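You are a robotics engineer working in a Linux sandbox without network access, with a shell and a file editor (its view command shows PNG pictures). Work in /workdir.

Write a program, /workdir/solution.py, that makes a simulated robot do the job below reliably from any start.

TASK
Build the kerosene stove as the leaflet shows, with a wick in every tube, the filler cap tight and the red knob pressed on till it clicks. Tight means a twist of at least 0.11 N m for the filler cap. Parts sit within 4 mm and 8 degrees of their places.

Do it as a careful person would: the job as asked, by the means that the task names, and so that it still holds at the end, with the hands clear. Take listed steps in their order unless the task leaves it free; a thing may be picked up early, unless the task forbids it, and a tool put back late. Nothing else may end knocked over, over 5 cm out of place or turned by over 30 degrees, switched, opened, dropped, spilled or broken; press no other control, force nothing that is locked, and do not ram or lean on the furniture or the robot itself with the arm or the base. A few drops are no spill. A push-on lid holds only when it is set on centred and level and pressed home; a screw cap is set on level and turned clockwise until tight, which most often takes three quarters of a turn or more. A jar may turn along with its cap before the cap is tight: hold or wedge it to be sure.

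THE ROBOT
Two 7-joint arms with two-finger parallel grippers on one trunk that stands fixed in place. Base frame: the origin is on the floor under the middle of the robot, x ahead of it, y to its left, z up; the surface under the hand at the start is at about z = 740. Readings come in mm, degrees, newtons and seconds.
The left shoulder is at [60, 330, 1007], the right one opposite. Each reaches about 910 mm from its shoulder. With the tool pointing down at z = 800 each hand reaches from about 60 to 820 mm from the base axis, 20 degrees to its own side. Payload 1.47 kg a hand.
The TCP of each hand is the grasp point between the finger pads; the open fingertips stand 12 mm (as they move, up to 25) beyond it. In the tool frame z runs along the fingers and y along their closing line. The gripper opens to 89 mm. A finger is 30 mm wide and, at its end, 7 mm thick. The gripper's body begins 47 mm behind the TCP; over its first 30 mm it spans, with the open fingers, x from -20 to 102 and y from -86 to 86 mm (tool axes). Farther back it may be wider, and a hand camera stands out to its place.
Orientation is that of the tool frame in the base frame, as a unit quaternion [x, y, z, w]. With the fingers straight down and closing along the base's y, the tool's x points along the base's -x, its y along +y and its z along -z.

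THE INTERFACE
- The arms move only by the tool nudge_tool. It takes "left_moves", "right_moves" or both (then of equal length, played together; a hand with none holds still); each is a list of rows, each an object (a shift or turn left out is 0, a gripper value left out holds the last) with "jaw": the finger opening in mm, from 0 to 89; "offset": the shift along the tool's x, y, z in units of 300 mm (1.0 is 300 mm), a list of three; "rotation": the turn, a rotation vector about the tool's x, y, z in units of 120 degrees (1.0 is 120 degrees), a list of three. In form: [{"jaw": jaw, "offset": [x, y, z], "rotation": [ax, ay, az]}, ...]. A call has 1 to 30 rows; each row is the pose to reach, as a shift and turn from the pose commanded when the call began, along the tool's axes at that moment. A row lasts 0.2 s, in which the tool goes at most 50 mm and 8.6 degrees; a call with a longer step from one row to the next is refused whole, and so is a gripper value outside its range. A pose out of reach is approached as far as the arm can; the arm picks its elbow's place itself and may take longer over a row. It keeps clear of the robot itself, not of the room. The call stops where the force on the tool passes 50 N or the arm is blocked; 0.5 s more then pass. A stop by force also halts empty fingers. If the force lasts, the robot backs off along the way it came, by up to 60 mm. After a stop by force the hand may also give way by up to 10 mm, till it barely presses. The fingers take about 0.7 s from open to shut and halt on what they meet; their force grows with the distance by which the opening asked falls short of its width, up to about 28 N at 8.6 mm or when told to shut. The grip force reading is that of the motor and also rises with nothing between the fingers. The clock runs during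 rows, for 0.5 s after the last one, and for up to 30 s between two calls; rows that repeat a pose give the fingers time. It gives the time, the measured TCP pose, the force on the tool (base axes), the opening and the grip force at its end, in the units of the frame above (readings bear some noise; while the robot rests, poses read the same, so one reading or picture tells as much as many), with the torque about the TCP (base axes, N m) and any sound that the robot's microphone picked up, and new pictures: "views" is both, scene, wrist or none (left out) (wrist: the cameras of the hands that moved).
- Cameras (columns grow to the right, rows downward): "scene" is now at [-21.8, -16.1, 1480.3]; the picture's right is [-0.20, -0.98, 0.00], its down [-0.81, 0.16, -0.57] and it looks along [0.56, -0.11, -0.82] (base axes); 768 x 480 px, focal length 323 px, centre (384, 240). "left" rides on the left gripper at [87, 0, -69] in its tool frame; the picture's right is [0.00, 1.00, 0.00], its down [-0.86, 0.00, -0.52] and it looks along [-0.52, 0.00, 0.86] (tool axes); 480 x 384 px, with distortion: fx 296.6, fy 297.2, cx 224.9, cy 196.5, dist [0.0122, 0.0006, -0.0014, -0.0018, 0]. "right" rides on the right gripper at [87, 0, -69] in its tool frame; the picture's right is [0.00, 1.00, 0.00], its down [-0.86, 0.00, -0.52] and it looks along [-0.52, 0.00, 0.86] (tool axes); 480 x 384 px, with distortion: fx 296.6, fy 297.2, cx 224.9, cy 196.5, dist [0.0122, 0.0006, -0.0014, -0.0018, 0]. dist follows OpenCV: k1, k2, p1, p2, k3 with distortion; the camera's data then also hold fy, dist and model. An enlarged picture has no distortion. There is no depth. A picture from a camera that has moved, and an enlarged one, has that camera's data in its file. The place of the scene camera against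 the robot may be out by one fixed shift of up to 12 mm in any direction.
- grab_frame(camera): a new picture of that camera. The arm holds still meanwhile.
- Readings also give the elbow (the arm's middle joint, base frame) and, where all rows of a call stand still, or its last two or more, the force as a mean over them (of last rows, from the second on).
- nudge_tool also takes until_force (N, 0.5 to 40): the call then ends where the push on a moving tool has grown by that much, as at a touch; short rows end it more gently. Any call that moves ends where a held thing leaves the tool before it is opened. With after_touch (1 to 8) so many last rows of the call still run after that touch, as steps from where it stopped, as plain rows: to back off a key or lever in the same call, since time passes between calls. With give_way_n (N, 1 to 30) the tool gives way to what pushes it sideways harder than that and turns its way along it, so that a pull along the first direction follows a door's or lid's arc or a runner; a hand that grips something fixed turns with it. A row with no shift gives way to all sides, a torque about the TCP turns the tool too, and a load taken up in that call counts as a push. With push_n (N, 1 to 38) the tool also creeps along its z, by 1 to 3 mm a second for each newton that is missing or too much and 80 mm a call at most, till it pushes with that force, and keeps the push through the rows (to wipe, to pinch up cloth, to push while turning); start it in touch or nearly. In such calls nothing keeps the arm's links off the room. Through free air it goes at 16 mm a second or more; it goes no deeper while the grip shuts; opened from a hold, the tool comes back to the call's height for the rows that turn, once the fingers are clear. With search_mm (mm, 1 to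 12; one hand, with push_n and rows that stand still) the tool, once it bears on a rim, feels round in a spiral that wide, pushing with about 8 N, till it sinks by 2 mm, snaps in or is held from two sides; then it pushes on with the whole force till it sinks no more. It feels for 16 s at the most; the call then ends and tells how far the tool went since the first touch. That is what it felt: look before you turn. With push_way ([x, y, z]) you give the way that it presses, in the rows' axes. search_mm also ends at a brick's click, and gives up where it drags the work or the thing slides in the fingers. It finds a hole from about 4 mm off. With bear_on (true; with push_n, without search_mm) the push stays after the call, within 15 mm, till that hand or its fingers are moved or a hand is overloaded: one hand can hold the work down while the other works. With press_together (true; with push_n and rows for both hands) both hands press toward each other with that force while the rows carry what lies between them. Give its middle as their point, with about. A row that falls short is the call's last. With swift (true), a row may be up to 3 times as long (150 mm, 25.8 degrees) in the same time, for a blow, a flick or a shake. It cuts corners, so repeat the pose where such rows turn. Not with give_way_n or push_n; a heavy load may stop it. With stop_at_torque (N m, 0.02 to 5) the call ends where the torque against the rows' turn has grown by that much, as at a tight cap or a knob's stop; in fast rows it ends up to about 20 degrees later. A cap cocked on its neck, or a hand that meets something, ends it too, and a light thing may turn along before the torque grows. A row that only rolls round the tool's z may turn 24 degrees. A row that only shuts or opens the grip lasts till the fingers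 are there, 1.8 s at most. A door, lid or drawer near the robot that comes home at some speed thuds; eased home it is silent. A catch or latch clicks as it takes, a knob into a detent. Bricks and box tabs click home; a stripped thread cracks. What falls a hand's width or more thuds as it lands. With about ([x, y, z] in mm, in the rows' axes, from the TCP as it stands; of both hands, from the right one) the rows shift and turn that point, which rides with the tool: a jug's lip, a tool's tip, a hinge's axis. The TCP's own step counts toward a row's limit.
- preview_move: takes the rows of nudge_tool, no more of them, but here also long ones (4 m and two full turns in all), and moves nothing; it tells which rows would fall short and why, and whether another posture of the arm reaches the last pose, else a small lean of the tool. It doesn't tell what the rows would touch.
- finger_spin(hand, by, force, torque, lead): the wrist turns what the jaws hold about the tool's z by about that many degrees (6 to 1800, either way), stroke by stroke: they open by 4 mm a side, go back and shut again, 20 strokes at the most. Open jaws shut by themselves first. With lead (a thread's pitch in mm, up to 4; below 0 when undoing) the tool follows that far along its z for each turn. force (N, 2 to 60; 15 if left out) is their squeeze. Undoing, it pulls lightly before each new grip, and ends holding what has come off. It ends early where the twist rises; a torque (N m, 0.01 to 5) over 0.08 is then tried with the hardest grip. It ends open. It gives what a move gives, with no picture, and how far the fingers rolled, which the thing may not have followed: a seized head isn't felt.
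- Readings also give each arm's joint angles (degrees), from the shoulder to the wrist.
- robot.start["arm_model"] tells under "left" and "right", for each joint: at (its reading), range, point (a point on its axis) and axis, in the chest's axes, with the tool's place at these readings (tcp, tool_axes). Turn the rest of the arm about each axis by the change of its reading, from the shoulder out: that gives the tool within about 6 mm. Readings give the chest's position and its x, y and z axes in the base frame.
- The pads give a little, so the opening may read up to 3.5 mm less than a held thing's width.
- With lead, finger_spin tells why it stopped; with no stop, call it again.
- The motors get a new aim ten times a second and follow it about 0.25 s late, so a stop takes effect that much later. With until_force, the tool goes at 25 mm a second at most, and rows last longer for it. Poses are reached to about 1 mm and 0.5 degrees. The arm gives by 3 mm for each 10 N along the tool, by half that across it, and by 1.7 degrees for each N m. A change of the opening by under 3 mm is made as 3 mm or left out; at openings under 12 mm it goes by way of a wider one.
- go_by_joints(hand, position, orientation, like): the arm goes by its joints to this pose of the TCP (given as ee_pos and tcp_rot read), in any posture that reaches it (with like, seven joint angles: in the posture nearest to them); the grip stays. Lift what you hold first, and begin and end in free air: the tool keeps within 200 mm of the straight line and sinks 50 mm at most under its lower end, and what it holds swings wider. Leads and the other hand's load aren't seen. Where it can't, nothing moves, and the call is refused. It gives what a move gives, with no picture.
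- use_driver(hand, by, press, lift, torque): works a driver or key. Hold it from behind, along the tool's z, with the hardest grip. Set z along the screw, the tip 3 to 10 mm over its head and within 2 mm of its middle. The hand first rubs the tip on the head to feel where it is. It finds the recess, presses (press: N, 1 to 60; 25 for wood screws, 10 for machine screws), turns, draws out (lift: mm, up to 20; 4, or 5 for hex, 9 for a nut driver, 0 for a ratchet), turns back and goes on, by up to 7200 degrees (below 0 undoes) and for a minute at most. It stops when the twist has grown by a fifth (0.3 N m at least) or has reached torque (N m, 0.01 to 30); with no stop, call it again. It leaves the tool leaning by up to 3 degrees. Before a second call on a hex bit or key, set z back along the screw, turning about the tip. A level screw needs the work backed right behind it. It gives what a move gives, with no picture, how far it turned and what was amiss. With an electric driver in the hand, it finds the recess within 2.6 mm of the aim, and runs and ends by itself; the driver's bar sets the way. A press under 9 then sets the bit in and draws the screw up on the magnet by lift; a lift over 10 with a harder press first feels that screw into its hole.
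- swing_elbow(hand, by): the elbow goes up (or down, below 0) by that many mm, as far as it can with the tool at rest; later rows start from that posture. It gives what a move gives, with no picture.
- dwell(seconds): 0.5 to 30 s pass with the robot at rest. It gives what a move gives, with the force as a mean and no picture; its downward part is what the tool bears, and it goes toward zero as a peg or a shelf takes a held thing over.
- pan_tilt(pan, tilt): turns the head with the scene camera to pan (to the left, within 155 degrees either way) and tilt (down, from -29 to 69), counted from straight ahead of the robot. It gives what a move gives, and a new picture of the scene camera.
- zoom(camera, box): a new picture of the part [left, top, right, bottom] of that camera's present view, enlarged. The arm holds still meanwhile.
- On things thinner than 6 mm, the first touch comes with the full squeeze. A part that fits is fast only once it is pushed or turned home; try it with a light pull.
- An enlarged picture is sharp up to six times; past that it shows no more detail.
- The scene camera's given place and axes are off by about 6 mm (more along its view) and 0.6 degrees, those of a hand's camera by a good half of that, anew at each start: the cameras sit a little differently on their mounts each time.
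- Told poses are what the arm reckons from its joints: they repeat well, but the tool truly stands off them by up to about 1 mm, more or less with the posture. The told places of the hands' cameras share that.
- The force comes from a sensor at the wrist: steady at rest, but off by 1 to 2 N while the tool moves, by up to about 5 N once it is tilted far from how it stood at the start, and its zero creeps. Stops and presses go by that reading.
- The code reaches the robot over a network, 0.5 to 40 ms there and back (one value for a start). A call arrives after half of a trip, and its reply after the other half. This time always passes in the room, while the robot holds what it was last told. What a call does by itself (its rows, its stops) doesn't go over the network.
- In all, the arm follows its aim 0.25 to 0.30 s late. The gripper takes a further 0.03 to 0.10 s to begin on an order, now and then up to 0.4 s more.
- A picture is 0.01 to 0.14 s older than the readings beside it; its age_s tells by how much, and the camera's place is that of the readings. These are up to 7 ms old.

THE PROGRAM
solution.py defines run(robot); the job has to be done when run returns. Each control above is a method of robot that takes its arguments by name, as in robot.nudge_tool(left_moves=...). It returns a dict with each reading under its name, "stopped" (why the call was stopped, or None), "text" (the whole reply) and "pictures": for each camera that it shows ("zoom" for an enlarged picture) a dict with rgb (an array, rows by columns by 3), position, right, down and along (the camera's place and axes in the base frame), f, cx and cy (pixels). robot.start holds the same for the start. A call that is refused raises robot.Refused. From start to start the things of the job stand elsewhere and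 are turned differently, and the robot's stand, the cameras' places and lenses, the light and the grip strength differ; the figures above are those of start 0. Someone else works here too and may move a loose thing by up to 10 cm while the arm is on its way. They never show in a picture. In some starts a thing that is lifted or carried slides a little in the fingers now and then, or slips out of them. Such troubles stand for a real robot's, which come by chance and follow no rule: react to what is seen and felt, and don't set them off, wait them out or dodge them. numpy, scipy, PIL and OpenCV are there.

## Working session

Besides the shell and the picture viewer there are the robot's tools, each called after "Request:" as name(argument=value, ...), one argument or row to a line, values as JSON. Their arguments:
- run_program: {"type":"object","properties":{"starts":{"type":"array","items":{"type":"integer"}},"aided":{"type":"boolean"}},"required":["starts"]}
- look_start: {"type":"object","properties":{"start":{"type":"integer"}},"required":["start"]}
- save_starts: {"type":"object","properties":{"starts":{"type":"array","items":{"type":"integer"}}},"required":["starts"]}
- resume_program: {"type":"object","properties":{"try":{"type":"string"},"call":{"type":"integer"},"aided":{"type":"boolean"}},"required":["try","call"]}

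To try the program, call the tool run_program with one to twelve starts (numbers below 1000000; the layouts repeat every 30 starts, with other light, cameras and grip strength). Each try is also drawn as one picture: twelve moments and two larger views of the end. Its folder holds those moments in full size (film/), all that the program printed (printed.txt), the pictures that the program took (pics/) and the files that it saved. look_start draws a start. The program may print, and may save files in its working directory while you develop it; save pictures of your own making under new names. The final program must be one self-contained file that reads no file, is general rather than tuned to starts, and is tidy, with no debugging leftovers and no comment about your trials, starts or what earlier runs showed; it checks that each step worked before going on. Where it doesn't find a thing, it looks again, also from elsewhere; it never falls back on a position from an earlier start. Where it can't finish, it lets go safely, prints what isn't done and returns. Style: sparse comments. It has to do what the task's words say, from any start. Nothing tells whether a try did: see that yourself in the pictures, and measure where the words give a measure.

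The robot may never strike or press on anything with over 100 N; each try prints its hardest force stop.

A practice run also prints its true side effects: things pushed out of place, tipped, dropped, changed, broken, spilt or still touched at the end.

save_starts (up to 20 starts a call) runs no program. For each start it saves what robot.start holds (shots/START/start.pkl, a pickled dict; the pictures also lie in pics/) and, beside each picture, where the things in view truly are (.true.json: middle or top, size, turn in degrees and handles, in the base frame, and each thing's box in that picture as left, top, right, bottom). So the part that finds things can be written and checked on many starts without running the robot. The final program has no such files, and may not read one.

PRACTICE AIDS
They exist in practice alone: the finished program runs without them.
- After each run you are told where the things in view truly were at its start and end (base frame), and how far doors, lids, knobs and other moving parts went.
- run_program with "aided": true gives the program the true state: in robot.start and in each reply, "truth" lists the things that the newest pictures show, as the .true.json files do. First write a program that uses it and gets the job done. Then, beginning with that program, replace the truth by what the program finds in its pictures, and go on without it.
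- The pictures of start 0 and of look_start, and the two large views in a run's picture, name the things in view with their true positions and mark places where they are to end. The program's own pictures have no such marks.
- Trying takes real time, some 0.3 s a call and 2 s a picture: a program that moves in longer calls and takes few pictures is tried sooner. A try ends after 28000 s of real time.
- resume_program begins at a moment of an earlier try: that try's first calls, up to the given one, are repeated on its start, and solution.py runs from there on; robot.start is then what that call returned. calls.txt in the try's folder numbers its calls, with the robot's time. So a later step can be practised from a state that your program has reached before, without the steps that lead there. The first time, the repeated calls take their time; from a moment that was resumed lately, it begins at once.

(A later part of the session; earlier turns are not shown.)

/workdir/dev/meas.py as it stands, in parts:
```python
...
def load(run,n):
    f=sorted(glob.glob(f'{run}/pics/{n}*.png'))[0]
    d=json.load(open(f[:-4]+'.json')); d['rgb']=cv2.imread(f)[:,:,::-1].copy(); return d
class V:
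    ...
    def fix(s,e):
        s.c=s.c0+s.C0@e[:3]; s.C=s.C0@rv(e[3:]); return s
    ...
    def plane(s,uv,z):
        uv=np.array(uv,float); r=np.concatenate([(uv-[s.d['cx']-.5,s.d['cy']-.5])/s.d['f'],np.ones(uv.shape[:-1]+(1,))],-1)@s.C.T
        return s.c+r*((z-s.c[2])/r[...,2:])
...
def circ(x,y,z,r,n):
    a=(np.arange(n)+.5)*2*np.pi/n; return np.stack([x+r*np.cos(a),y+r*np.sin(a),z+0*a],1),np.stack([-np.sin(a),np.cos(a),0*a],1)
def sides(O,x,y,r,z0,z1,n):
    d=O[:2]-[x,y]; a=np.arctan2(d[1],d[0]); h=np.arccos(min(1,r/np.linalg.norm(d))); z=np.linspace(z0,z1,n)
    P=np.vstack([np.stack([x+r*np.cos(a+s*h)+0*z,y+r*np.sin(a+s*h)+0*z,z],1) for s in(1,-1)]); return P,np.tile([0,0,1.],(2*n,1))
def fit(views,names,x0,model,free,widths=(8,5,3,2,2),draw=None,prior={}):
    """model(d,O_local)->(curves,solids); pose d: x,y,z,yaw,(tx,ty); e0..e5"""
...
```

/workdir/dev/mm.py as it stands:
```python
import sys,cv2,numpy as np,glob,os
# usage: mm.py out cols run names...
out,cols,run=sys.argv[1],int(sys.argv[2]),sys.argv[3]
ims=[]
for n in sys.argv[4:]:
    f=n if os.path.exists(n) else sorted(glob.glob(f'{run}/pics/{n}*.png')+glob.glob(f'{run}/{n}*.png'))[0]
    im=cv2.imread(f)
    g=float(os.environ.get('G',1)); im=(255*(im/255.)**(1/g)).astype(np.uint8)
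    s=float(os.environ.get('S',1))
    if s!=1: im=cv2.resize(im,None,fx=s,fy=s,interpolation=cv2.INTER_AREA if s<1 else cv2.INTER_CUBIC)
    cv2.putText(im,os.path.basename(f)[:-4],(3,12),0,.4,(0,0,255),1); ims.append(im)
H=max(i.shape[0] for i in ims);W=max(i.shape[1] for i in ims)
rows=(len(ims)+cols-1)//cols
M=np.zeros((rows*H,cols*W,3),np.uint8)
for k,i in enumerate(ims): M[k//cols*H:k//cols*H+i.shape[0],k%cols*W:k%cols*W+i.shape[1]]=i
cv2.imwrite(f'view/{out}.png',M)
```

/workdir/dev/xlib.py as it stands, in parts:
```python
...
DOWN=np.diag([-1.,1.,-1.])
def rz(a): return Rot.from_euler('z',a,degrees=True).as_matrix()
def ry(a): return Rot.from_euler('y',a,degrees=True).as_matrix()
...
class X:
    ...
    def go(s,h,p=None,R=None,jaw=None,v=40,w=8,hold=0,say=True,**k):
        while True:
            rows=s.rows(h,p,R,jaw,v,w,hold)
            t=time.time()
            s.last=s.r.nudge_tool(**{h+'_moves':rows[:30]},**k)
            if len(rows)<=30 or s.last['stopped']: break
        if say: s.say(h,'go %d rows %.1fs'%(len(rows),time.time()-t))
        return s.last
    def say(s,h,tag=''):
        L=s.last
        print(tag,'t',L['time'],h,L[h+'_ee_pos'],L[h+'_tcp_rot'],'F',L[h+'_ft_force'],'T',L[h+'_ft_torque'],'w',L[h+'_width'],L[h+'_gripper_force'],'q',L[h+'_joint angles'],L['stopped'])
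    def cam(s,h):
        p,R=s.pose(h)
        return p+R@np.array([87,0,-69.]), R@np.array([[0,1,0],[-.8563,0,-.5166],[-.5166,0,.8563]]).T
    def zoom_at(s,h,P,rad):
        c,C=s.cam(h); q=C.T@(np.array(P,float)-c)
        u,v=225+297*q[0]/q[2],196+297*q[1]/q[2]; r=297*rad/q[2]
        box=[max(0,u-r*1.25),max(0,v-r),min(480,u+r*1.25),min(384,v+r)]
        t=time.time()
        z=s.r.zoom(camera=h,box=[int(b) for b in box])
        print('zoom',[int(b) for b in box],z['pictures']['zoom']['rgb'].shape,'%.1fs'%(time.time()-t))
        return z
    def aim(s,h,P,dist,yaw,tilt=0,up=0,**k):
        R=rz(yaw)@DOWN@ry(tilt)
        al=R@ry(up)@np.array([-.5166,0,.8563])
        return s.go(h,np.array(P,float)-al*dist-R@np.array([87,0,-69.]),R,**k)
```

View /workdir/view/fit.png

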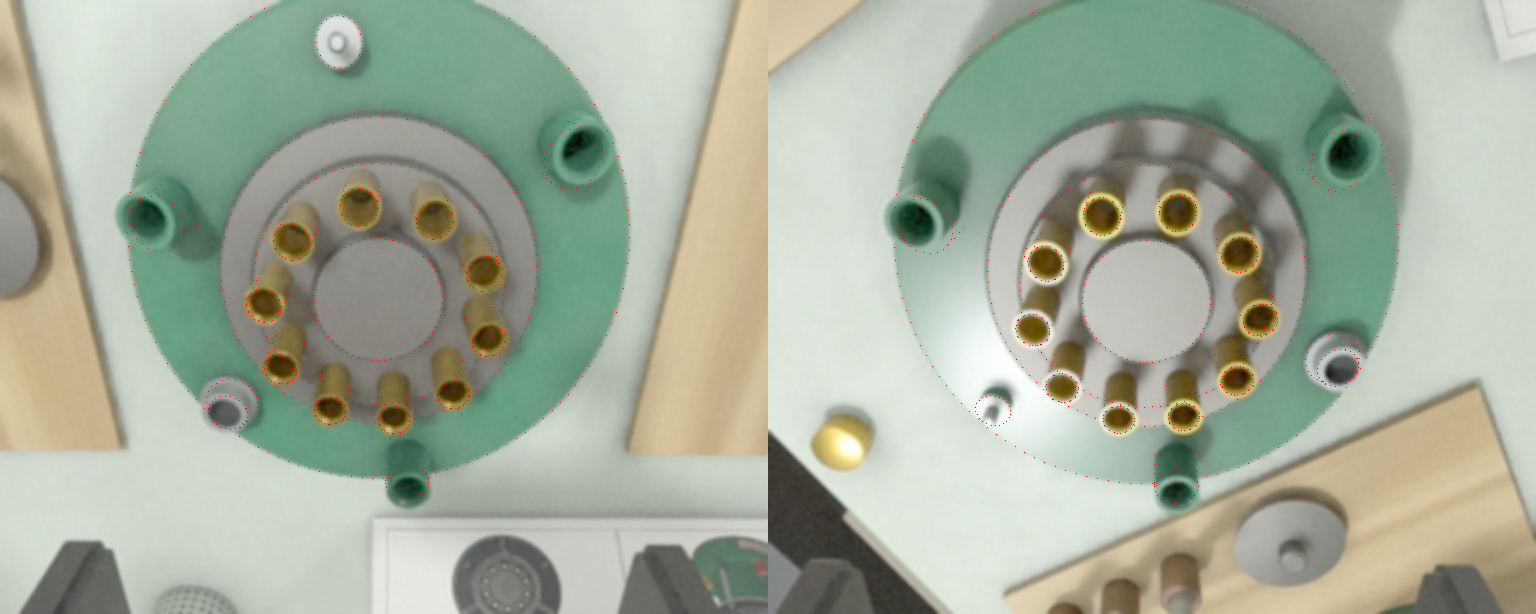

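```bash
cd /workdir; cat dev/xlib.py > solution.py; cat >> solution.py <<'E'
def run(robot):
    x=X(robot); T=np.array([476,61.5,740])
    def tp(r,a,z): return T+[r*np.cos(np.radians(a-171)),r*np.sin(np.radians(a-171)),z]
    def shot(h,P,d,yaw,tilt,rads,up=10):
        x.aim(h,P,d,yaw,tilt,up=up,hold=3,say=False)
        for r in rads:
            if isinstance(r,tuple): x.zoom_at(h,r[0],r[1])
            else: x.zoom_at(h,P,r)
    x.go('left',[350,400,1100],rz(30)@DOWN)
    F=[(tp(0,0,85),60),(tp(92,0,66),25),(tp(92,60,75),28),(tp(92,120,66),25),(tp(44,0,90),25)]
    shot('right',tp(0,0,80),250,0,0,F)
    shot('right',tp(0,0,80),250,0,-15,F)
    shot('right',tp(0,0,80),290,-60,-20,F)
    shot('right',tp(0,0,80),270,-120,0,F)
    shot('right',tp(0,0,80),270,-180,20,F)
    x.say('right'); print(x.last['right_elbow'])
    x.last=robot.swing_elbow(hand='right',by=300); x.say('right'); print(x.last['text'])
    shot('right',tp(0,0,80),270,-90,0,[])
    shot('right',tp(0,0,80),270,-20,0,[])
    x.go('right',[400,-100,1100],rz(0)@DOWN)
    # finger geometry: right hand at rest in the air, seen by the left camera from two sides
    x.go('right',[430,0,1000],rz(0)@DOWN,hold=2)
    G=np.array([430,0,1010])
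    for yaw in (-45,):
        pass
    x.go('left',[430,330,1100],rz(90)@DOWN)
    x.go('left',[430,330,1100],rz(90)@DOWN@ry(50))
    x.say('left'); print(x.cam('left'))
    for yaw in (0,-90):
        x.go('right',None,rz(yaw)@DOWN)
        for j in (89,60,30,12,0):
            x.go('right',jaw=j,hold=4)
            robot.grab_frame(camera='right')
            x.zoom_at('left',G+[0,0,40],130)
            x.zoom_at('left',G,45)
E
sed -i 's/x.go(.left.,\[430,330,1100\],rz(90)@DOWN@ry(50))/x.go("left",[430,200,930],rz(90)@DOWN@ry(50))/' solution.py; python3 - <<'E'
import sys; sys.path.insert(0,'/workdir/dev')
from xlib import *
for t in (50,-50):
    R=rz(90)@DOWN@ry(t); print(t,R[:,2],R@[87,0,-69],R@[-.5166,0,.8563])
E
```

```text
50 [-1.70096036e-16 -7.66044443e-01 -6.42787610e-01] [-6.80667848e-16 -3.06545547e+00  1.10998212e+02] [-7.19201981e-17 -3.23899777e-01 -9.46157589e-01]
-50 [ 1.70096036e-16  7.66044443e-01 -6.42787610e-01] [-2.41539208e-14 -1.08779589e+02 -2.22935215e+01] [ 2.19386273e-16  9.88027936e-01 -1.54680471e-01]
```

```bash
cd /workdir; python3 - <<'E'
s=open('solution.py').read()
s=s.replace("""    x.go('left',[430,330,1100],rz(90)@DOWN)
    x.go("left",[430,200,930],rz(90)@DOWN@ry(50))
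""","""    x.go('left',[430,330,1100],rz(150)@DOWN)
    x.go('left',[430,330,1100],rz(270)@DOWN)
    x.go("left",[430,210,1040],rz(270)@DOWN@ry(-50),hold=3)
""")
open('solution.py','w').write(s)
E
```

```text
(no output)
```

Request:
run_program(
  starts=[1],
)

```text
start 1: the program ran to its end; ended at 58 s after 81 calls; force stops 0; side effects: none; picture: runs/007_start1/film.png
truly, at the start (base frame, mm): stove tank middle [476.0, 62.0, 790.0], turned -81.0 degrees; wick middle [295.0, 455.0, 776.0], turned -90.0 degrees; wick middle [295.0, 415.0, 776.0], turned -90.0 degrees; wick middle [295.0, 375.0, 776.0], turned -90.0 degrees; wick middle [295.0, 335.0, 776.0], turned -90.0 degrees; wick middle [295.0, 295.0, 776.0], turned -90.0 degrees; wick middle [337.0, 455.0, 776.0], turned -90.0 degrees; wick middle [337.0, 415.0, 776.0], turned -90.0 degrees; wick middle [337.0, 375.0, 776.0], turned -90.0 degrees; wick middle [337.0, 335.0, 776.0], turned -90.0 degrees; wick middle [337.0, 295.0, 776.0], turned -90.0 degrees; inner sleeve middle [754.0, -74.0, 782.0], turned 17.0 degrees; outer sleeve middle [298.0, -350.0, 797.0], turned 171.0 degrees; heat shield middle [493.0, -308.0, 806.0], turned 175.0 degrees; flame spreader middle [463.0, -140.0, 762.0], turned -90.0 degrees; stove leg middle [300.0, -130.0, 818.0], turned -90.0 degrees
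truly, at the end (base frame, mm): stove tank middle [476.0, 62.0, 790.0], turned -81.0 degrees; wick middle [295.0, 455.0, 776.0], turned -90.0 degrees; wick middle [295.0, 415.0, 776.0], turned -90.0 degrees; wick middle [295.0, 375.0, 776.0], turned -90.0 degrees; wick middle [295.0, 335.0, 776.0], turned -90.0 degrees; wick middle [295.0, 295.0, 776.0], turned -90.0 degrees; wick middle [337.0, 455.0, 776.0], turned -90.0 degrees; wick middle [337.0, 415.0, 776.0], turned -90.0 degrees; wick middle [337.0, 375.0, 776.0], turned -90.0 degrees; wick middle [337.0, 335.0, 776.0], turned -90.0 degrees; wick middle [337.0, 295.0, 776.0], turned -90.0 degrees; inner sleeve middle [754.0, -74.0, 782.0], turned 17.0 degrees; outer sleeve middle [298.0, -350.0, 797.0], turned 171.0 degrees; heat shield middle [493.0, -308.0, 806.0], turned 175.0 degrees; flame spreader middle [463.0, -140.0, 762.0], turned -90.0 degrees; stove leg middle [300.0, -130.0, 818.0], turned -90.0 degrees
-0.001] F [0.1, 0.1, 0.1] T [0.0, 0.01, 0.0] w 59.8 0.0 q [35.2, 4.1, 6.6, 106.7, -0.4, 69.3, -137.7] None
zoom [69, 148, 381, 384] (384, 480, 3) 0.3s
zoom [172, 192, 278, 276] (384, 480, 3) 0.3s
go 5 rows 0.4s t 40.8 right [430.7, 0.2, 999.8] [0.002, 1.0, 0.0, -0.001] F [0.1, 0.1, 0.1] T [-0.01, 0.01, 0.01] w 29.9 0.0 q [35.2, 4.1, 6.6, 106.7, -0.4, 69.3, -137.7] None
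zoom [69, 148, 381, 384] (384, 480, 3) 0.3s
zoom [172, 192, 278, 276] (384, 480, 3) 0.3s
go 5 rows 0.4s t 42.7 right [430.7, 0.2, 999.9] [0.002, 1.0, 0.0, -0.001] F [0.2, 0.1, 0.0] T [-0.01, 0.02, 0.0] w 11.9 0.1 q [35.2, 4.1, 6.6, 106.7, -0.4, 69.3, -137.7] None
zoom [69, 148, 381, 384] (384, 480, 3) 0.3s
zoom [172, 192, 278, 276] (384, 480, 3) 0.3s
go 5 rows 0.4s t 44.5 right [430.7, 0.2, 999.8] [0.002, 1.0, 0.0, -0.001] F [0.0, 0.1, 0.2] T [-0.02, 0.01, 0.01] w 0.0 22.4 q [35.2, 4.1, 6.6, 106.7, -0.4, 69.3, -137.7] None
zoom [69, 148, 381, 384] (384, 480, 3) 0.3s
zoom [172, 192, 278, 276] (384, 480, 3) 0.3s
go 12 rows 0.9s t 47.5 right [430.6, 0.3, 999.8] [0.709, 0.705, 0.0, -0.001] F [0.0, 0.0, 0.2] T [0.0, 0.0, 0.0] w 0.0 22.3 q [36.6, 4.0, 5.3, 106.8, -0.3, 69.3, -47.7] None
go 5 rows 0.5s t 49.7 right [430.6, 0.3, 999.8] [0.708, 0.707, -0.001, -0.001] F [0.1, 0.0, 0.2] T [0.01, 0.01, 0.0] w 88.7 0.0 q [36.6, 4.0, 5.3, 106.8, -0.3, 69.3, -47.9] None
zoom [69, 148, 381, 384] (384, 480, 3) 0.3s
zoom [172, 192, 278, 276] (384, 480, 3) 0.3s
go 5 rows 0.5s t 51.8 right [430.6, 0.3, 999.8] [0.708, 0.707, -0.001, -0.001] F [0.1, 0.1, 0.1] T [0.0, 0.02, 0.0] w 59.5 0.1 q [36.6, 4.0, 5.3, 106.8, -0.3, 69.3, -47.9] None
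zoom [69, 148, 381, 384] (384, 480, 3) 0.3s
zoom [172, 192, 278, 276] (384, 480, 3) 0.3s
go 5 rows 0.5s t 53.8 right [430.6, 0.3, 999.8] [0.708, 0.707, -0.001, -0.001] F [0.1, 0.0, 0.2] T [0.01, 0.02, 0.0] w 29.6 0.2 q [36.6, 4.0, 5.3, 106.8, -0.3, 69.3, -47.9] None
zoom [69, 148, 381, 384] (384, 480, 3) 0.3s
zoom [172, 192, 278, 276] (384, 480, 3) 0.3s
go 5 rows 0.6s t 56.0 right [430.6, 0.3, 999.8] [0.708, 0.707, -0.001, -0.001] F [0.2, -0.1, 0.1] T [0.02, 0.03, 0.0] w 11.9 0.2 q [36.6, 4.0, 5.3, 106.8, -0.3, 69.3, -47.9] None
zoom [69, 148, 381, 384] (384, 480, 3) 0.3s
zoom [172, 192, 278, 276] (384, 480, 3) 0.3s
go 5 rows 0.5s t 57.9 right [430.6, 0.3, 999.8] [0.708, 0.707, -0.001, -0.001] F [0.2, 0.2, 0.1] T [-0.03, 0.03, 0.0] w 0.0 22.8 q [36.6, 4.0, 5.3, 106.8, -0.3, 69.3, -47.9] None
zoom [69, 148, 381, 384] (384, 480, 3) 0.3s
zoom [172, 192, 278, 276] (384, 480, 3) 0.3s
```

```bash
cd /workdir; d=$(ls -d runs/* | tail -1); echo $d; grep -v ^zoom $d/printed.txt | sed 's/F \[.*\] w/w/' | cut -c1-190 | head -40; ls $d/pics | grep png | sed 's/_zoom.png//' | tr '\n' ' '
```

```text
runs/007_start1
go 4 rows 0.4s t 1.4 left [349.5, 400.4, 1100.2] [-0.259, 0.966, -0.003, 0.0] w 88.7 0.0 q [64.3, -59.5, -40.4, 122.5, -35.3, 105.9, -120.4] None
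 t 13.8 right [423.6, 61.5, 995.5] [0.985, 0.002, 0.175, -0.003] w 88.7 0.1 q [56.8, 2.3, -4.3, 114.1, -19.7, 52.4, 62.8] None
[97.9, -279.0, 1297.9]
 t 14.8 right [423.6, 61.4, 995.5] [0.985, 0.002, 0.175, -0.003] w 88.7 0.2 q [56.8, 2.3, -4.3, 114.1, -19.7, 52.4, 62.8] None
time: 14.8
left_ee_pos: [349.6, 400.1, 1100.1]
left_tcp_rot: [-0.259, 0.966, 0.0, 0.002]
left_ft_force: [0.2, 0.4, 0.1]
left_ft_torque: [-0.06, 0.04, 0.0]
left_width: 88.7
left_gripper_force: 0.1
left_joint angles: [64.2, -59.2, -40.3, 122.6, -35.5, 106.0, -120.3]
left_elbow: [-10.0, 553.0, 1190.9]
right_ee_pos: [423.6, 61.4, 995.5]
right_tcp_rot: [0.985, 0.002, 0.175, -0.003]
right_ft_force: [0.3, 0.4, -0.3]
right_ft_torque: [-0.06, 0.02, -0.01]
right_width: 88.7
right_gripper_force: 0.2
right_joint angles: [56.8, 2.3, -4.3, 114.1, -19.7, 52.4, 62.8]
right_elbow: [97.9, -279.0, 1297.9]
right hand out of reach, approached as far as the arm can: row 1
chest position: [0.0, 0.0, 1007.1]
chest axes: [[1.0, 0.0, 0.0], [0.0, 1.0, 0.0], [0.0, 0.0, 1.0]]
head pan, tilt: [0.5, 55.0]
go 6 rows 0.5s t 23.2 right [399.6, -100.6, 1100.1] [-0.002, 1.0, 0.001, 0.001] w 88.7 0.1 q [32.0, -13.0, 1.8, 108.8, 0.4, 84.1, -146.7] None
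go 6 rows 0.4s t 24.9 right [430.7, 0.4, 999.6] [-0.003, 1.0, 0.0, -0.001] w 88.7 0.0 q [35.3, 4.1, 6.7, 106.7, -0.4, 69.3, -138.2] None
go 15 rows 1.0s t 28.5 left [430.2, 330.0, 1099.8] [0.966, -0.257, -0.005, 0.0] w 88.7 0.0 q [42.0, -24.9, -32.3, 114.8, -13.0, 87.2, -16.9] None
go 15 rows 0.9s t 32.1 left [430.0, 330.2, 1100.2] [0.708, 0.706, 0.002, 0.004] w 88.7 0.0 q [20.0, -22.0, -15.9, 116.0, -5.8, 84.8, 95.5] None
go 10 rows 0.8s t 34.6 left [429.4, 209.8, 1040.1] [0.64, 0.641, -0.301, 0.3] w 88.7 0.1 q [29.8, -21.7, -33.8, 134.4, 40.9, 71.4, 72.1] None
 t 34.6 left [429.4, 209.8, 1040.1] [0.64, 0.641, -0.301, 0.3] w 88.7 0.1 q [29.8, -21.7, -33.8, 134.4, 40.9, 71.4, 72.1] None
(array([ 429.28331226,  318.47383291, 1017.29683303]), array([[ 9.99998002e-01,  1.96072310e-03,  3.89535722e-04],
       [ 6.79265035e-04, -1.50045853e-01, -9.88742146e-01],
       [-1.87996588e-03,  9.88740435e-01, -1.50046885e-01]]))
go 1 rows 0.2s t 35.4 right [430.7, 0.2, 999.8] [0.002, 1.0, 0.0, -0.001] w 88.7 0.0 q [35.2, 4.1, 6.6, 106.7, -0.4, 69.3, -137.8] None
go 5 rows 0.3s t 37.0 right [430.7, 0.2, 999.8] [0.002, 1.0, 0.0, -0.001] w 88.7 0.2 q [35.2, 4.1, 6.6, 106.7, -0.4, 69.3, -137.7] None
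go 5 rows 0.4s t 39.0 right [430.7, 0.2, 999.8] [0.002, 1.0, 0.0, -0.001] w 59.8 0.0 q [35.2, 4.1, 6.6, 106.7, -0.4, 69.3, -137.7] None
go 5 rows 0.4s t 40.8 right [430.7, 0.2, 999.8] [0.002, 1.0, 0.0, -0.001] w 29.9 0.0 q [35.2, 4.1, 6.6, 106.7, -0.4, 69.3, -137.7] None
go 5 rows 0.4s t 42.7 right [430.7, 0.2, 999.9] [0.002, 1.0, 0.0, -0.001] w 11.9 0.1 q [35.2, 4.1, 6.6, 106.7, -0.4, 69.3, -137.7] None
go 5 rows 0.4s t 44.5 right [430.7, 0.2, 999.8] [0.002, 1.0, 0.0, -0.001] w 0.0 22.4 q [35.2, 4.1, 6.6, 106.7, -0.4, 69.3, -137.7] None
000_left.png 000_right.png 000_scene.png 003 004 005 006 007 010 011 012 013 014 016 017 018 019 020 023 024 025 026 027 029 030 031 032 033 047_right.png 048 049 052_right.png 053 054 056_right.png 057 058 060_right.png 061 062 065_right.png 066 067 071_right.png 072 073 075_right.png 076 077 079_right.png 080 081 084_right.png 085 086 088_right.png 089 090 
```

```bash
cd /workdir; G=1.4 python3 dev/mm.py a 4 runs/007_start1 016 017 018 019 020 011 013 014 004 006 024 026; G=2 python3 dev/mm.py b 4 runs/007_start1 048 049 061 062 072 073 085 086
```

```text
(no output)
```

View /workdir/view/a.png

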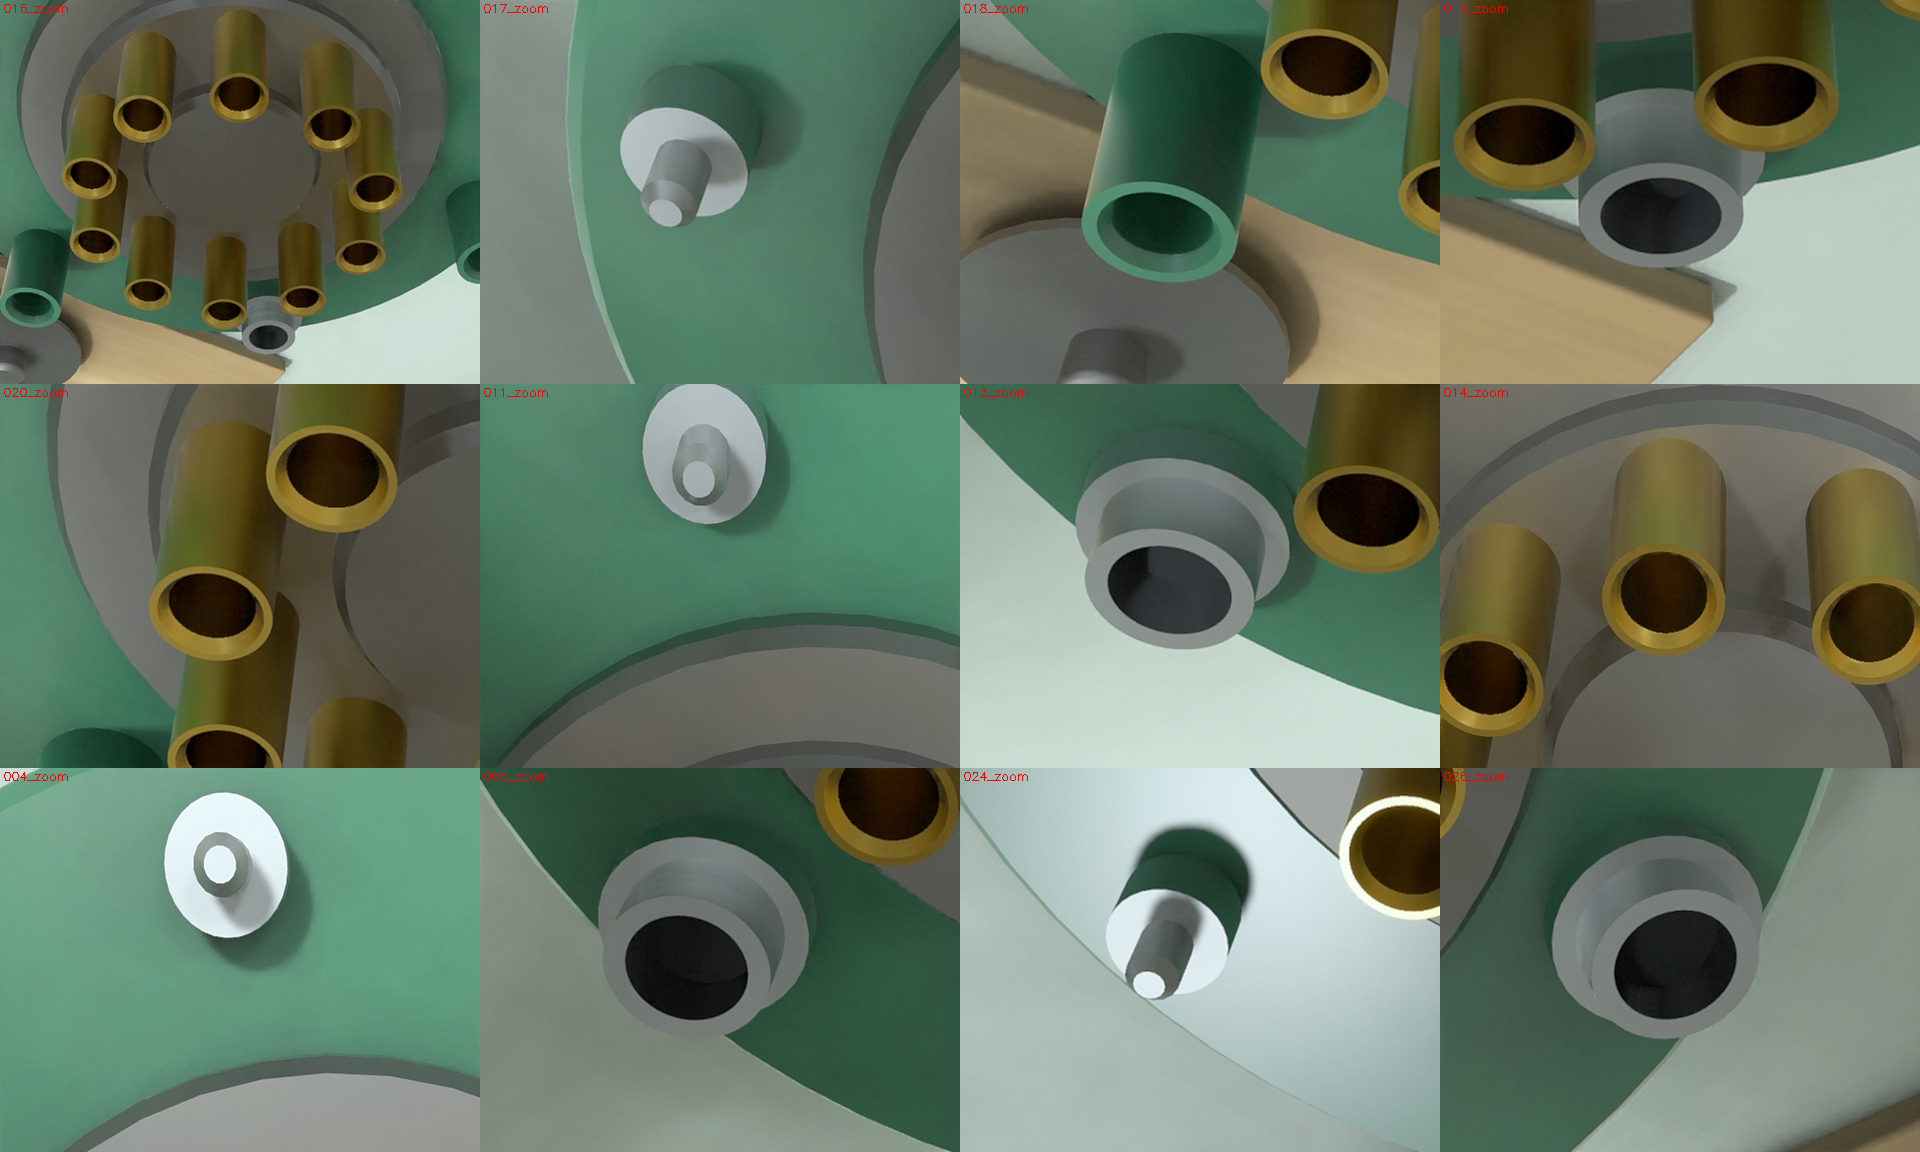

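View /workdir/view/b.png

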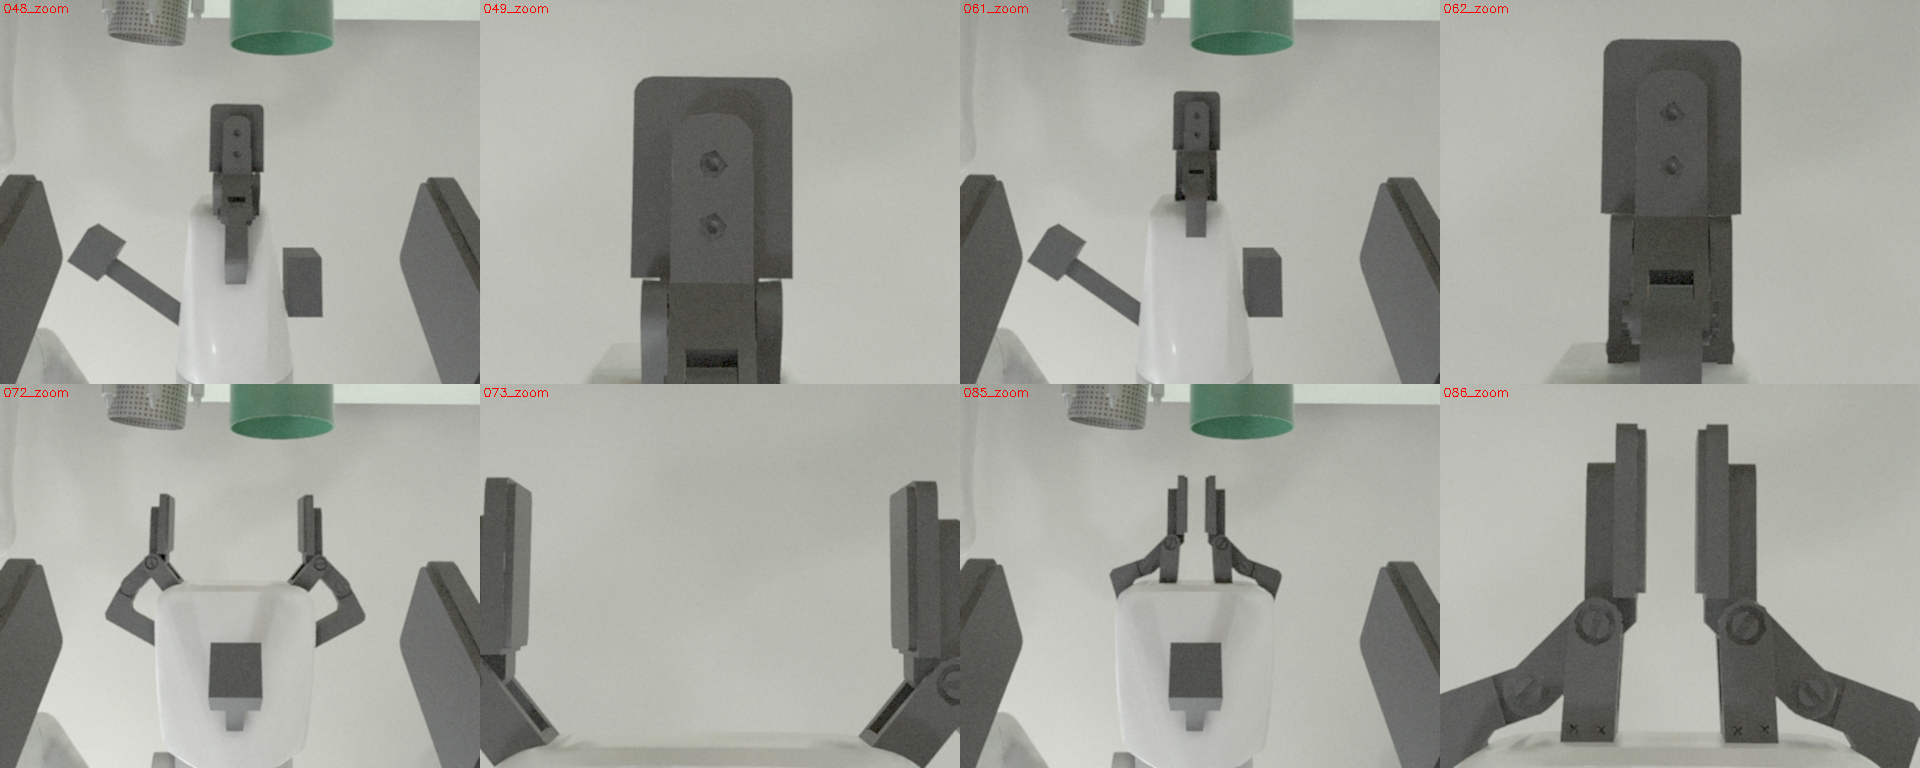

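```bash
cd /workdir; cat > dev/m_f.py <<'E'
import sys; sys.path.insert(0,'dev')
from meas import *
run='runs/007_start1'
def onY(n,uvs,y):
    v=V(load(run,n)); out=[]
    for uv in uvs:
        r=v.plane(uv,0)-v.c; P=v.c+r*(y-v.c[1])/r[1]; out.append((round(P[0]-430.6,1),round(999.8-P[2],1)))
    print(n,[(float(a),float(b)) for a,b in out])
for n,w in (('049',89),('054',60),('058',30),('062',12),('067',0)):
    v=V(load(run,n)); g=v.img[:,:,1]; col=g[:,225:240].mean(1); k=np.argmax(col<(col[:10].mean()+col[200])/2); onY(n,[(232,k)],w/2+7)
onY('062',[(163,100),(301,100),(162,213),(197,100),(268,100),(232,69),(168,300),(292,300)],13)
onY('086',[(177,40),(205,46),(257,46),(287,40),(147,80),(316,80),(145,215),(120,352),(176,352),(0,300),(65,275),(135,218)],12)
onY('085',[(151,191),(155,213),(320,191),(160,215),(312,215),(158,300),(316,300),(185,380),(292,380)],5)
onY('072',[(106,232),(120,202),(150,170),(364,232),(152,260)],5)
onY('061',[(68,262),(98,224),(125,240),(97,281),(180,303),(178,322),(191,215),(179,370),(293,370),(283,248),(322,250),(322,316)],5)
E
python3 dev/m_f.py
cat > dev/m_tank.py <<'E'
import sys,pickle; sys.path.insert(0,'dev')
from meas import *
run='runs/007_start1'
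vs=[V(load(run,n)) for n in '003 010 016 023 029 004 005 006 007 011 012 013 014 017 018 019 020 024 025 026 027 030 031 032 033'.split()]
def pol(r,a): return r*np.cos(np.radians(a)),r*np.sin(np.radians(a))
def model(d,O,full=True):
    cur=[];sol=[]
    for k in range(10):
        x,y=pol(d['Rt'],36*k); cur+=[circ(x,y,101,d['to'],24),circ(x,y,101-d['tc'],d['ti'],16),sides(O,x,y,d['to'],d['z2']+2,99,5)]; sol.append((x,y,d['to'],d['ti']+1.2,d['z2'],101))
    cur+=[circ(0,0,d['z3'],d['r3'],60),circ(0,0,d['z1'],d['r1'],90),circ(0,0,d['z0'],d['r0'],120)]
    sol+=[(0,0,d['r3'],0,0,d['z3']),(0,0,d['r2'],0,0,d['z2']),(0,0,d['r1'],0,0,d['z1']),(0,0,d['r0'],0,0,d['z0'])]
    if d['full']:
        cur+=[circ(0,0,d['z2'],d['r2'],90)]
        for a in (60,180,300):
            x,y=pol(d['Rs'],a); cur+=[circ(x,y,d['sz'],d['so'],32),circ(x,y,d['sz'],d['si'],32),sides(O,x,y,d['so'],d['z0']+8,d['sz']-2,6)]; sol.append((x,y,d['so'],d['si'],0,d['sz']))
        x,y=pol(d['Rn'],d['an']); cur+=[circ(x,y,d['nz'],d['no'],32),circ(x,y,d['nz'],d['ni'],32),circ(x,y,d['nz0'],d['nr0'],32)]; sol+=[(x,y,d['no'],d['ni'],0,d['nz']),(x,y,d['nr0'],0,0,d['nz0'])]
        x,y=pol(d['Rp'],0); cur+=[circ(x,y,d['pz'],d['pr'],32),circ(x,y,d['qz'],d['qr'],16),sides(O,x,y,d['qs'],d['pz']+1,d['qz']-4,6)]; sol+=[(x,y,d['pr'],0,0,d['pz']),(x,y,d['qs'],0,0,d['qz']-2)]
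    return cur,sol
d=dict(x=476,y=61.5,z=740,yaw=-171,Rt=44,to=7.7,ti=5.5,tc=1.5,z3=79,r3=26.5,z2=71,r2=53,z1=63,r1=68.5,z0=51,r0=111,Rs=93,sz=83,so=11,si=9,Rn=93,an=120,nz=72,no=10.5,ni=7.5,nz0=62,nr0=13,Rp=93,pz=64,pr=8,qz=77,qr=2,qs=3.5,full=0)
E=['e%d'%i for i in range(6)]; pr={e:(0,1 if i<3 else .2) for i,e in enumerate(E)}
d=fit(vs[:5],0,d,model,['x','y','yaw']+E,widths=(16,12,8,5,3,2),prior=pr)
d=fit(vs[:5],0,d,model,['x','y','yaw','Rt','to','ti','tc','z3','r3','z1','r1']+E,widths=(3,3,2,2),prior=pr)
d['full']=1
for v in vs: v.shift=np.zeros(2)
d=fit(vs,0,d,model,[k for k in d if k not in('z','full')],widths=(12,8,6,4,3),draw=[2,13,11],prior=pr)
pickle.dump(d,open('dev/tank.pkl','wb'))
E
time python3 dev/m_tank.py
```

```text
049 [(-1.8, 11.4)]
054 [(-1.9, 20.2)]
058 [(-1.9, 24.0)]
062 [(-2.0, 24.1)]
067 [(-2.0, 23.3)]
062 [(-17.7, 10.3), (13.7, 10.4), (-17.6, -15.1), (-9.9, 10.3), (6.2, 10.4), (-2.0, 17.4), (-16.1, -34.3), (11.5, -34.2)]
086 [(-14.6, 24.2), (-8.2, 22.9), (3.7, 22.9), (10.6, 24.3), (-21.4, 15.0), (17.2, 15.1), (-21.5, -15.6), (-26.7, -45.7), (-14.3, -45.7), (-53.7, -34.4), (-39.3, -28.9), (-23.8, -16.2)]
085 [(-58.8, -42.4), (-55.7, -56.6), (54.0, -42.2), (-52.4, -57.9), (48.3, -57.7), (-52.2, -111.1), (49.7, -110.9), (-33.9, -158.6), (33.5, -158.5)]
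072 [(-87.6, -68.8), (-79.2, -49.6), (-59.9, -28.6), (82.4, -68.5), (-56.8, -86.4)]
061 [(-111.6, -87.7), (-93.1, -63.7), (-74.9, -73.9), (-92.1, -99.5), (-38.0, -112.9), (-39.0, -124.4), (-31.8, -57.9), (-37.8, -152.8), (34.2, -152.7), (28.9, -78.8), (54.4, -80.0), (53.4, -120.6)]
rms 0.297 {'x': 475.89, 'y': 61.63, 'yaw': -171.05, 'e0': 3.39, 'e1': 3.16, 'e2': -0.94, 'e3': 0.28, 'e4': -0.02, 'e5': -0.14}
shift [[0.5, -0.1], [0.9, 0.0], [-0.7, 1.1], [-0.3, 0.1], [0.7, -0.2]]
rms 0.173 {'x': 475.94, 'y': 61.74, 'yaw': -171.01, 'Rt': 43.7, 'to': 7.77, 'ti': 5.51, 'tc': 1.98, 'z3': 79.1, 'r3': 26.35, 'z1': 63.31, 'r1': 68.01, 'e0': 3.32, 'e1': 2.1, 'e2': 0.62, 'e3': 0.11, 'e4': 0.01, 'e5': -0.17}
shift [[0.2, -0.4], [0.7, -0.4], [-0.9, 1.4], [-0.1, 0.6], [1.2, 0.1]]
rms 0.23 {'x': 475.79, 'y': 61.59, 'yaw': -170.97, 'Rt': 43.93, 'to': 6.71, 'ti': 5.55, 'tc': 2.06, 'z3': 78.95, 'r3': 26.46, 'z2': 71.02, 'r2': 53.07, 'z1': 63.08, 'r1': 68.31, 'z0': 51.89, 'r0': 111.22, 'Rs': 94.03, 'sz': 83.61, 'so': 10.12, 'si': 7.64, 'Rn': 93.9, 'an': 120.02, 'nz': 70.92, 'no': 10.81, 'ni': 7.87, 'nz0': 60.93, 'nr0': 13.97, 'Rp': 93.8, 'pz': 65.08, 'pr': 8.01, 'qz': 76.08, 'qr': 2.0, 'qs': 3.48, 'e0': 3.3, 'e1': 2.04, 'e2': -0.49, 'e3': 0.07, 'e4': -0.01, 'e5': -0.22}
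shift [[0.2, 0.1], [0.7, 0.4], [-0.7, 1.7], [-0.4, -0.0], [0.2, -0.6], [0.3, 0.5], [0.2, 0.2], [0.2, -0.2], [0.4, -0.3], [1.5, 0.5], [1.2, 0.2], [1.6, 0.2], [1.4, 0.3], [-2.1, 2.9], [-1.2, 1.9], [-2.9, 3.5], [-2.2, 2.8], [-0.9, -0.5], [-1.0, -0.4], [-0.9, 0.6], [-1.1, 0.2], [0.8, -2.4], [0.2, -0.7], [0.7, -2.2], [0.4, -2.1]]
real	0m53.727s
user	0m59.560s
sys	0m0.291s
```

View /workdir/view/fit.png

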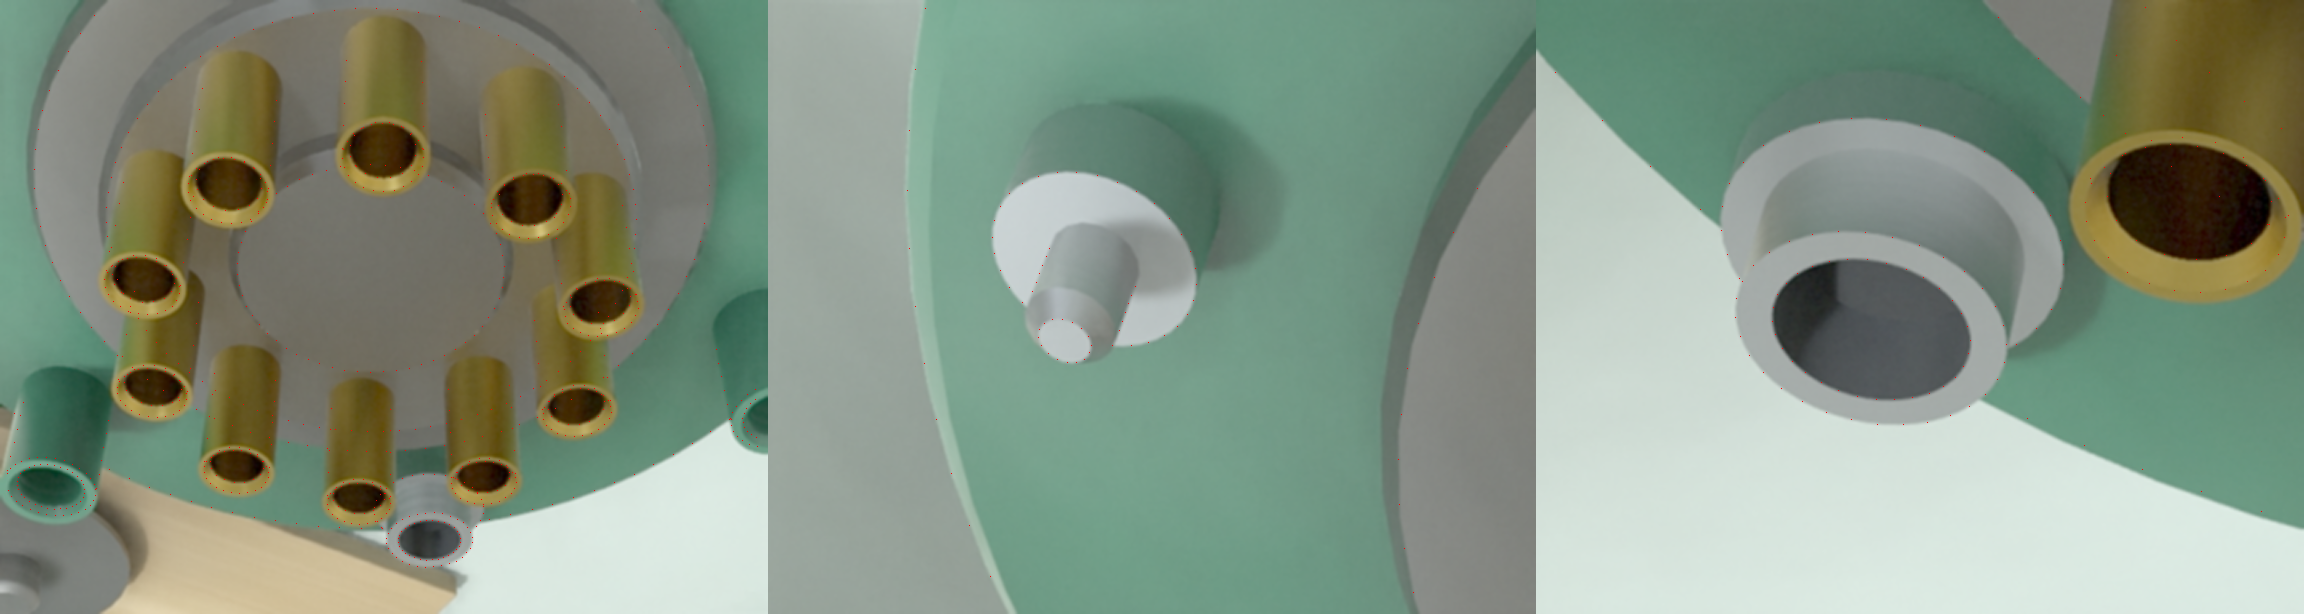

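```bash
cd /workdir; cat > dev/m_parts.py <<'E'
import sys,pickle; sys.path.insert(0,'dev')
from meas import *
run='runs/006_start1'
EL=dict(zip(['e%d'%i for i in range(6)],[1.07,-0.73,-1.46,0.08,0.32,-0.44])); ER=dict(zip(['e%d'%i for i in range(6)],[3.3,2.04,-0.49,0.07,-0.01,-0.22]))
def pol(r,a): return r*np.cos(np.radians(a)),r*np.sin(np.radians(a))
def tri(E,obs):
    A=0;b=0
    for n,uv in obs:
        v=V(load(run,n)).fix(np.array(list(E.values()))); r=v.plane(uv,0)-v.c; r/=np.linalg.norm(r); M=np.eye(3)-np.outer(r,r); A=A+M; b=b+M@v.c
    return np.linalg.solve(A,b).round(1)
def L(ns): return [V(load(run,n)) for n in ns.split()]
out=[]
def keep(): out.append(cv2.resize(cv2.imread('view/fit.png'),None,fx=.8,fy=.8,interpolation=cv2.INTER_AREA))
print('wicks')
def m(d,O):
    cur=[];sol=[]
    for i in range(2):
        for j in range(5):
            x,y=(i-.5)*d['dx'],(j-2)*d['dy']
            cur+=[circ(x,y,d['hz'],d['hr'],24),circ(x,y,d['hz'],d['hi'],16),sides(O,x,y,d['wr'],d['hz']+3,50,6),circ(x,y,d['wz'],d['wr'],16)]
            sol+=[(x,y,d['hr'],0,0,d['hz']),(x,y,d['wr'],0,0,d['wz'])]
    return cur,sol
d=dict(x=316,y=375,z=749,yaw=0,dx=42,dy=40,hz=20,hr=11,hi=6,wr=5,wz=52,**EL)
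fit(L('039 040 043 044 046 047 050 051'),0,d,m,'x y yaw dx dy hz hr hi wr wz'.split(),widths=(8,6,4,3,2),draw=[5]); keep()
print('ring',tri(EL,[('055',(163,606-384)),('057',(197,879-768)),('062',(200,114))]),tri(EL,[('055',(379,874-768)),('057',(310,1066-768)),('062',(313,319))]))
print('ring',tri(EL,[('057',(197,879-768)),('062',(200,114))]),tri(EL,[('057',(310,1066-768)),('062',(313,319))]),tri(EL,[('057',(101,1065-768)),('062',(87,317))]))
print('legs',[V(load(run,'081')).fix(np.array(list(ER.values()))).plane(uv,887).round(1) for uv in [(296,527-384),(185,703-384)]])
def m(d,O):
    cur=[];sol=[]
    for j in range(3):
        x,y=(j-1)*d['dx'],0
        cur+=[circ(x,y,d['hz'],d['hr'],24),sides(O,x,y,d['wr'],d['hz']+3,120,12),circ(x,y,d['wz'],d['wr'],24)]
        sol+=[(x,y,d['hr'],0,0,d['hz']),(x,y,d['wr'],0,0,d['wz'])]
    return cur,sol
d=dict(x=345,y=-130,z=749,yaw=0,dx=45,hz=28,hr=13,wr=7,wz=126,**ER)
fit(L('081 084'),0,d,m,'x y yaw dx hz hr wr wz'.split(),widths=(8,6,4,3,2),draw=[0]); keep()
print('spreader')
def m(d,O): return [circ(0,0,d['dz'],d['dr'],60),circ(0,0,d['kz'],d['kr'],30),circ(0,0,d['cz'],d['cr'],30)],[(0,0,d['dr'],0,0,d['dz']),(0,0,d['cr'],0,0,d['cz'])]
d=dict(x=463,y=-140,z=749,yaw=0,dz=10,dr=35,kz=27,kr=6,cz=25,cr=8.5,**ER)
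fit(L('088 091 093'),0,d,m,'x y dz dr kr cz cr'.split(),widths=(12,8,6,4,3,2),draw=[0],prior={'x':(463,.3),'y':(-140,.3)}); keep()
def m(d,O): return [circ(0,0,d['H'],d['ro'],120),circ(0,0,d['H'],d['ri'],120),circ(0,0,0,d['ri'],120)],[(0,0,d['ro'],d['ri'],0,d['H'])]
print('shield')
d=dict(x=493,y=-308,z=749,yaw=0,H=115,ro=73.5,ri=71,**ER)
fit(L('102 105 107'),0,d,m,'x y H ro ri'.split(),widths=(3,3,2,2),draw=[1]); keep()
cv2.imwrite('view/fit.png',np.vstack([np.hstack(out[:2]),np.hstack(out[2:])]))
E
time python3 dev/m_parts.py; G=1.4 python3 dev/mm.py a 4 runs/006_start1 066 071 075 060
```

```text
wicks
rms 0.207 {'x': 316.56, 'y': 373.91, 'yaw': -0.1, 'dx': 41.9, 'dy': 39.9, 'hz': 18.42, 'hr': 11.2, 'hi': 6.05, 'wr': 5.01, 'wz': 52.48}
shift [[0.0, 0.3], [-0.0, 0.8], [-0.5, 0.0], [-1.1, -0.3], [0.7, -0.5], [1.5, -1.3], [0.7, 0.1], [1.3, 0.1]]
ring [526.  357.  751.5] [443.5 498.7 753.6]
ring [526.  357.1 749.8] [442.8 499.4 751.2] [609.2 501.2 748. ]
legs [array([ 300.3, -130.1,  887. ]), array([ 387.3, -129.7,  887. ])]
rms 0.118 {'x': 344.98, 'y': -130.52, 'yaw': 0.0, 'dx': 44.96, 'hz': 29.71, 'hr': 13.19, 'wr': 6.97, 'wz': 124.86}
shift [[-0.1, 0.2], [0.1, -0.4]]
spreader
rms 0.148 {'x': 463.08, 'y': -140.93, 'dz': 10.37, 'dr': 34.86, 'kr': 5.97, 'cz': 25.46, 'cr': 8.39}
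shift [[0.2, 0.2], [-0.6, -1.7], [0.4, -0.1]]
shield
rms 0.092 {'x': 493.33, 'y': -308.49, 'H': 114.53, 'ro': 73.41, 'ri': 71.17}
shift [[-0.2, -0.7], [-0.0, -0.4], [-0.0, -0.4]]
real	0m5.403s
user	0m7.368s
sys	0m0.142s
```

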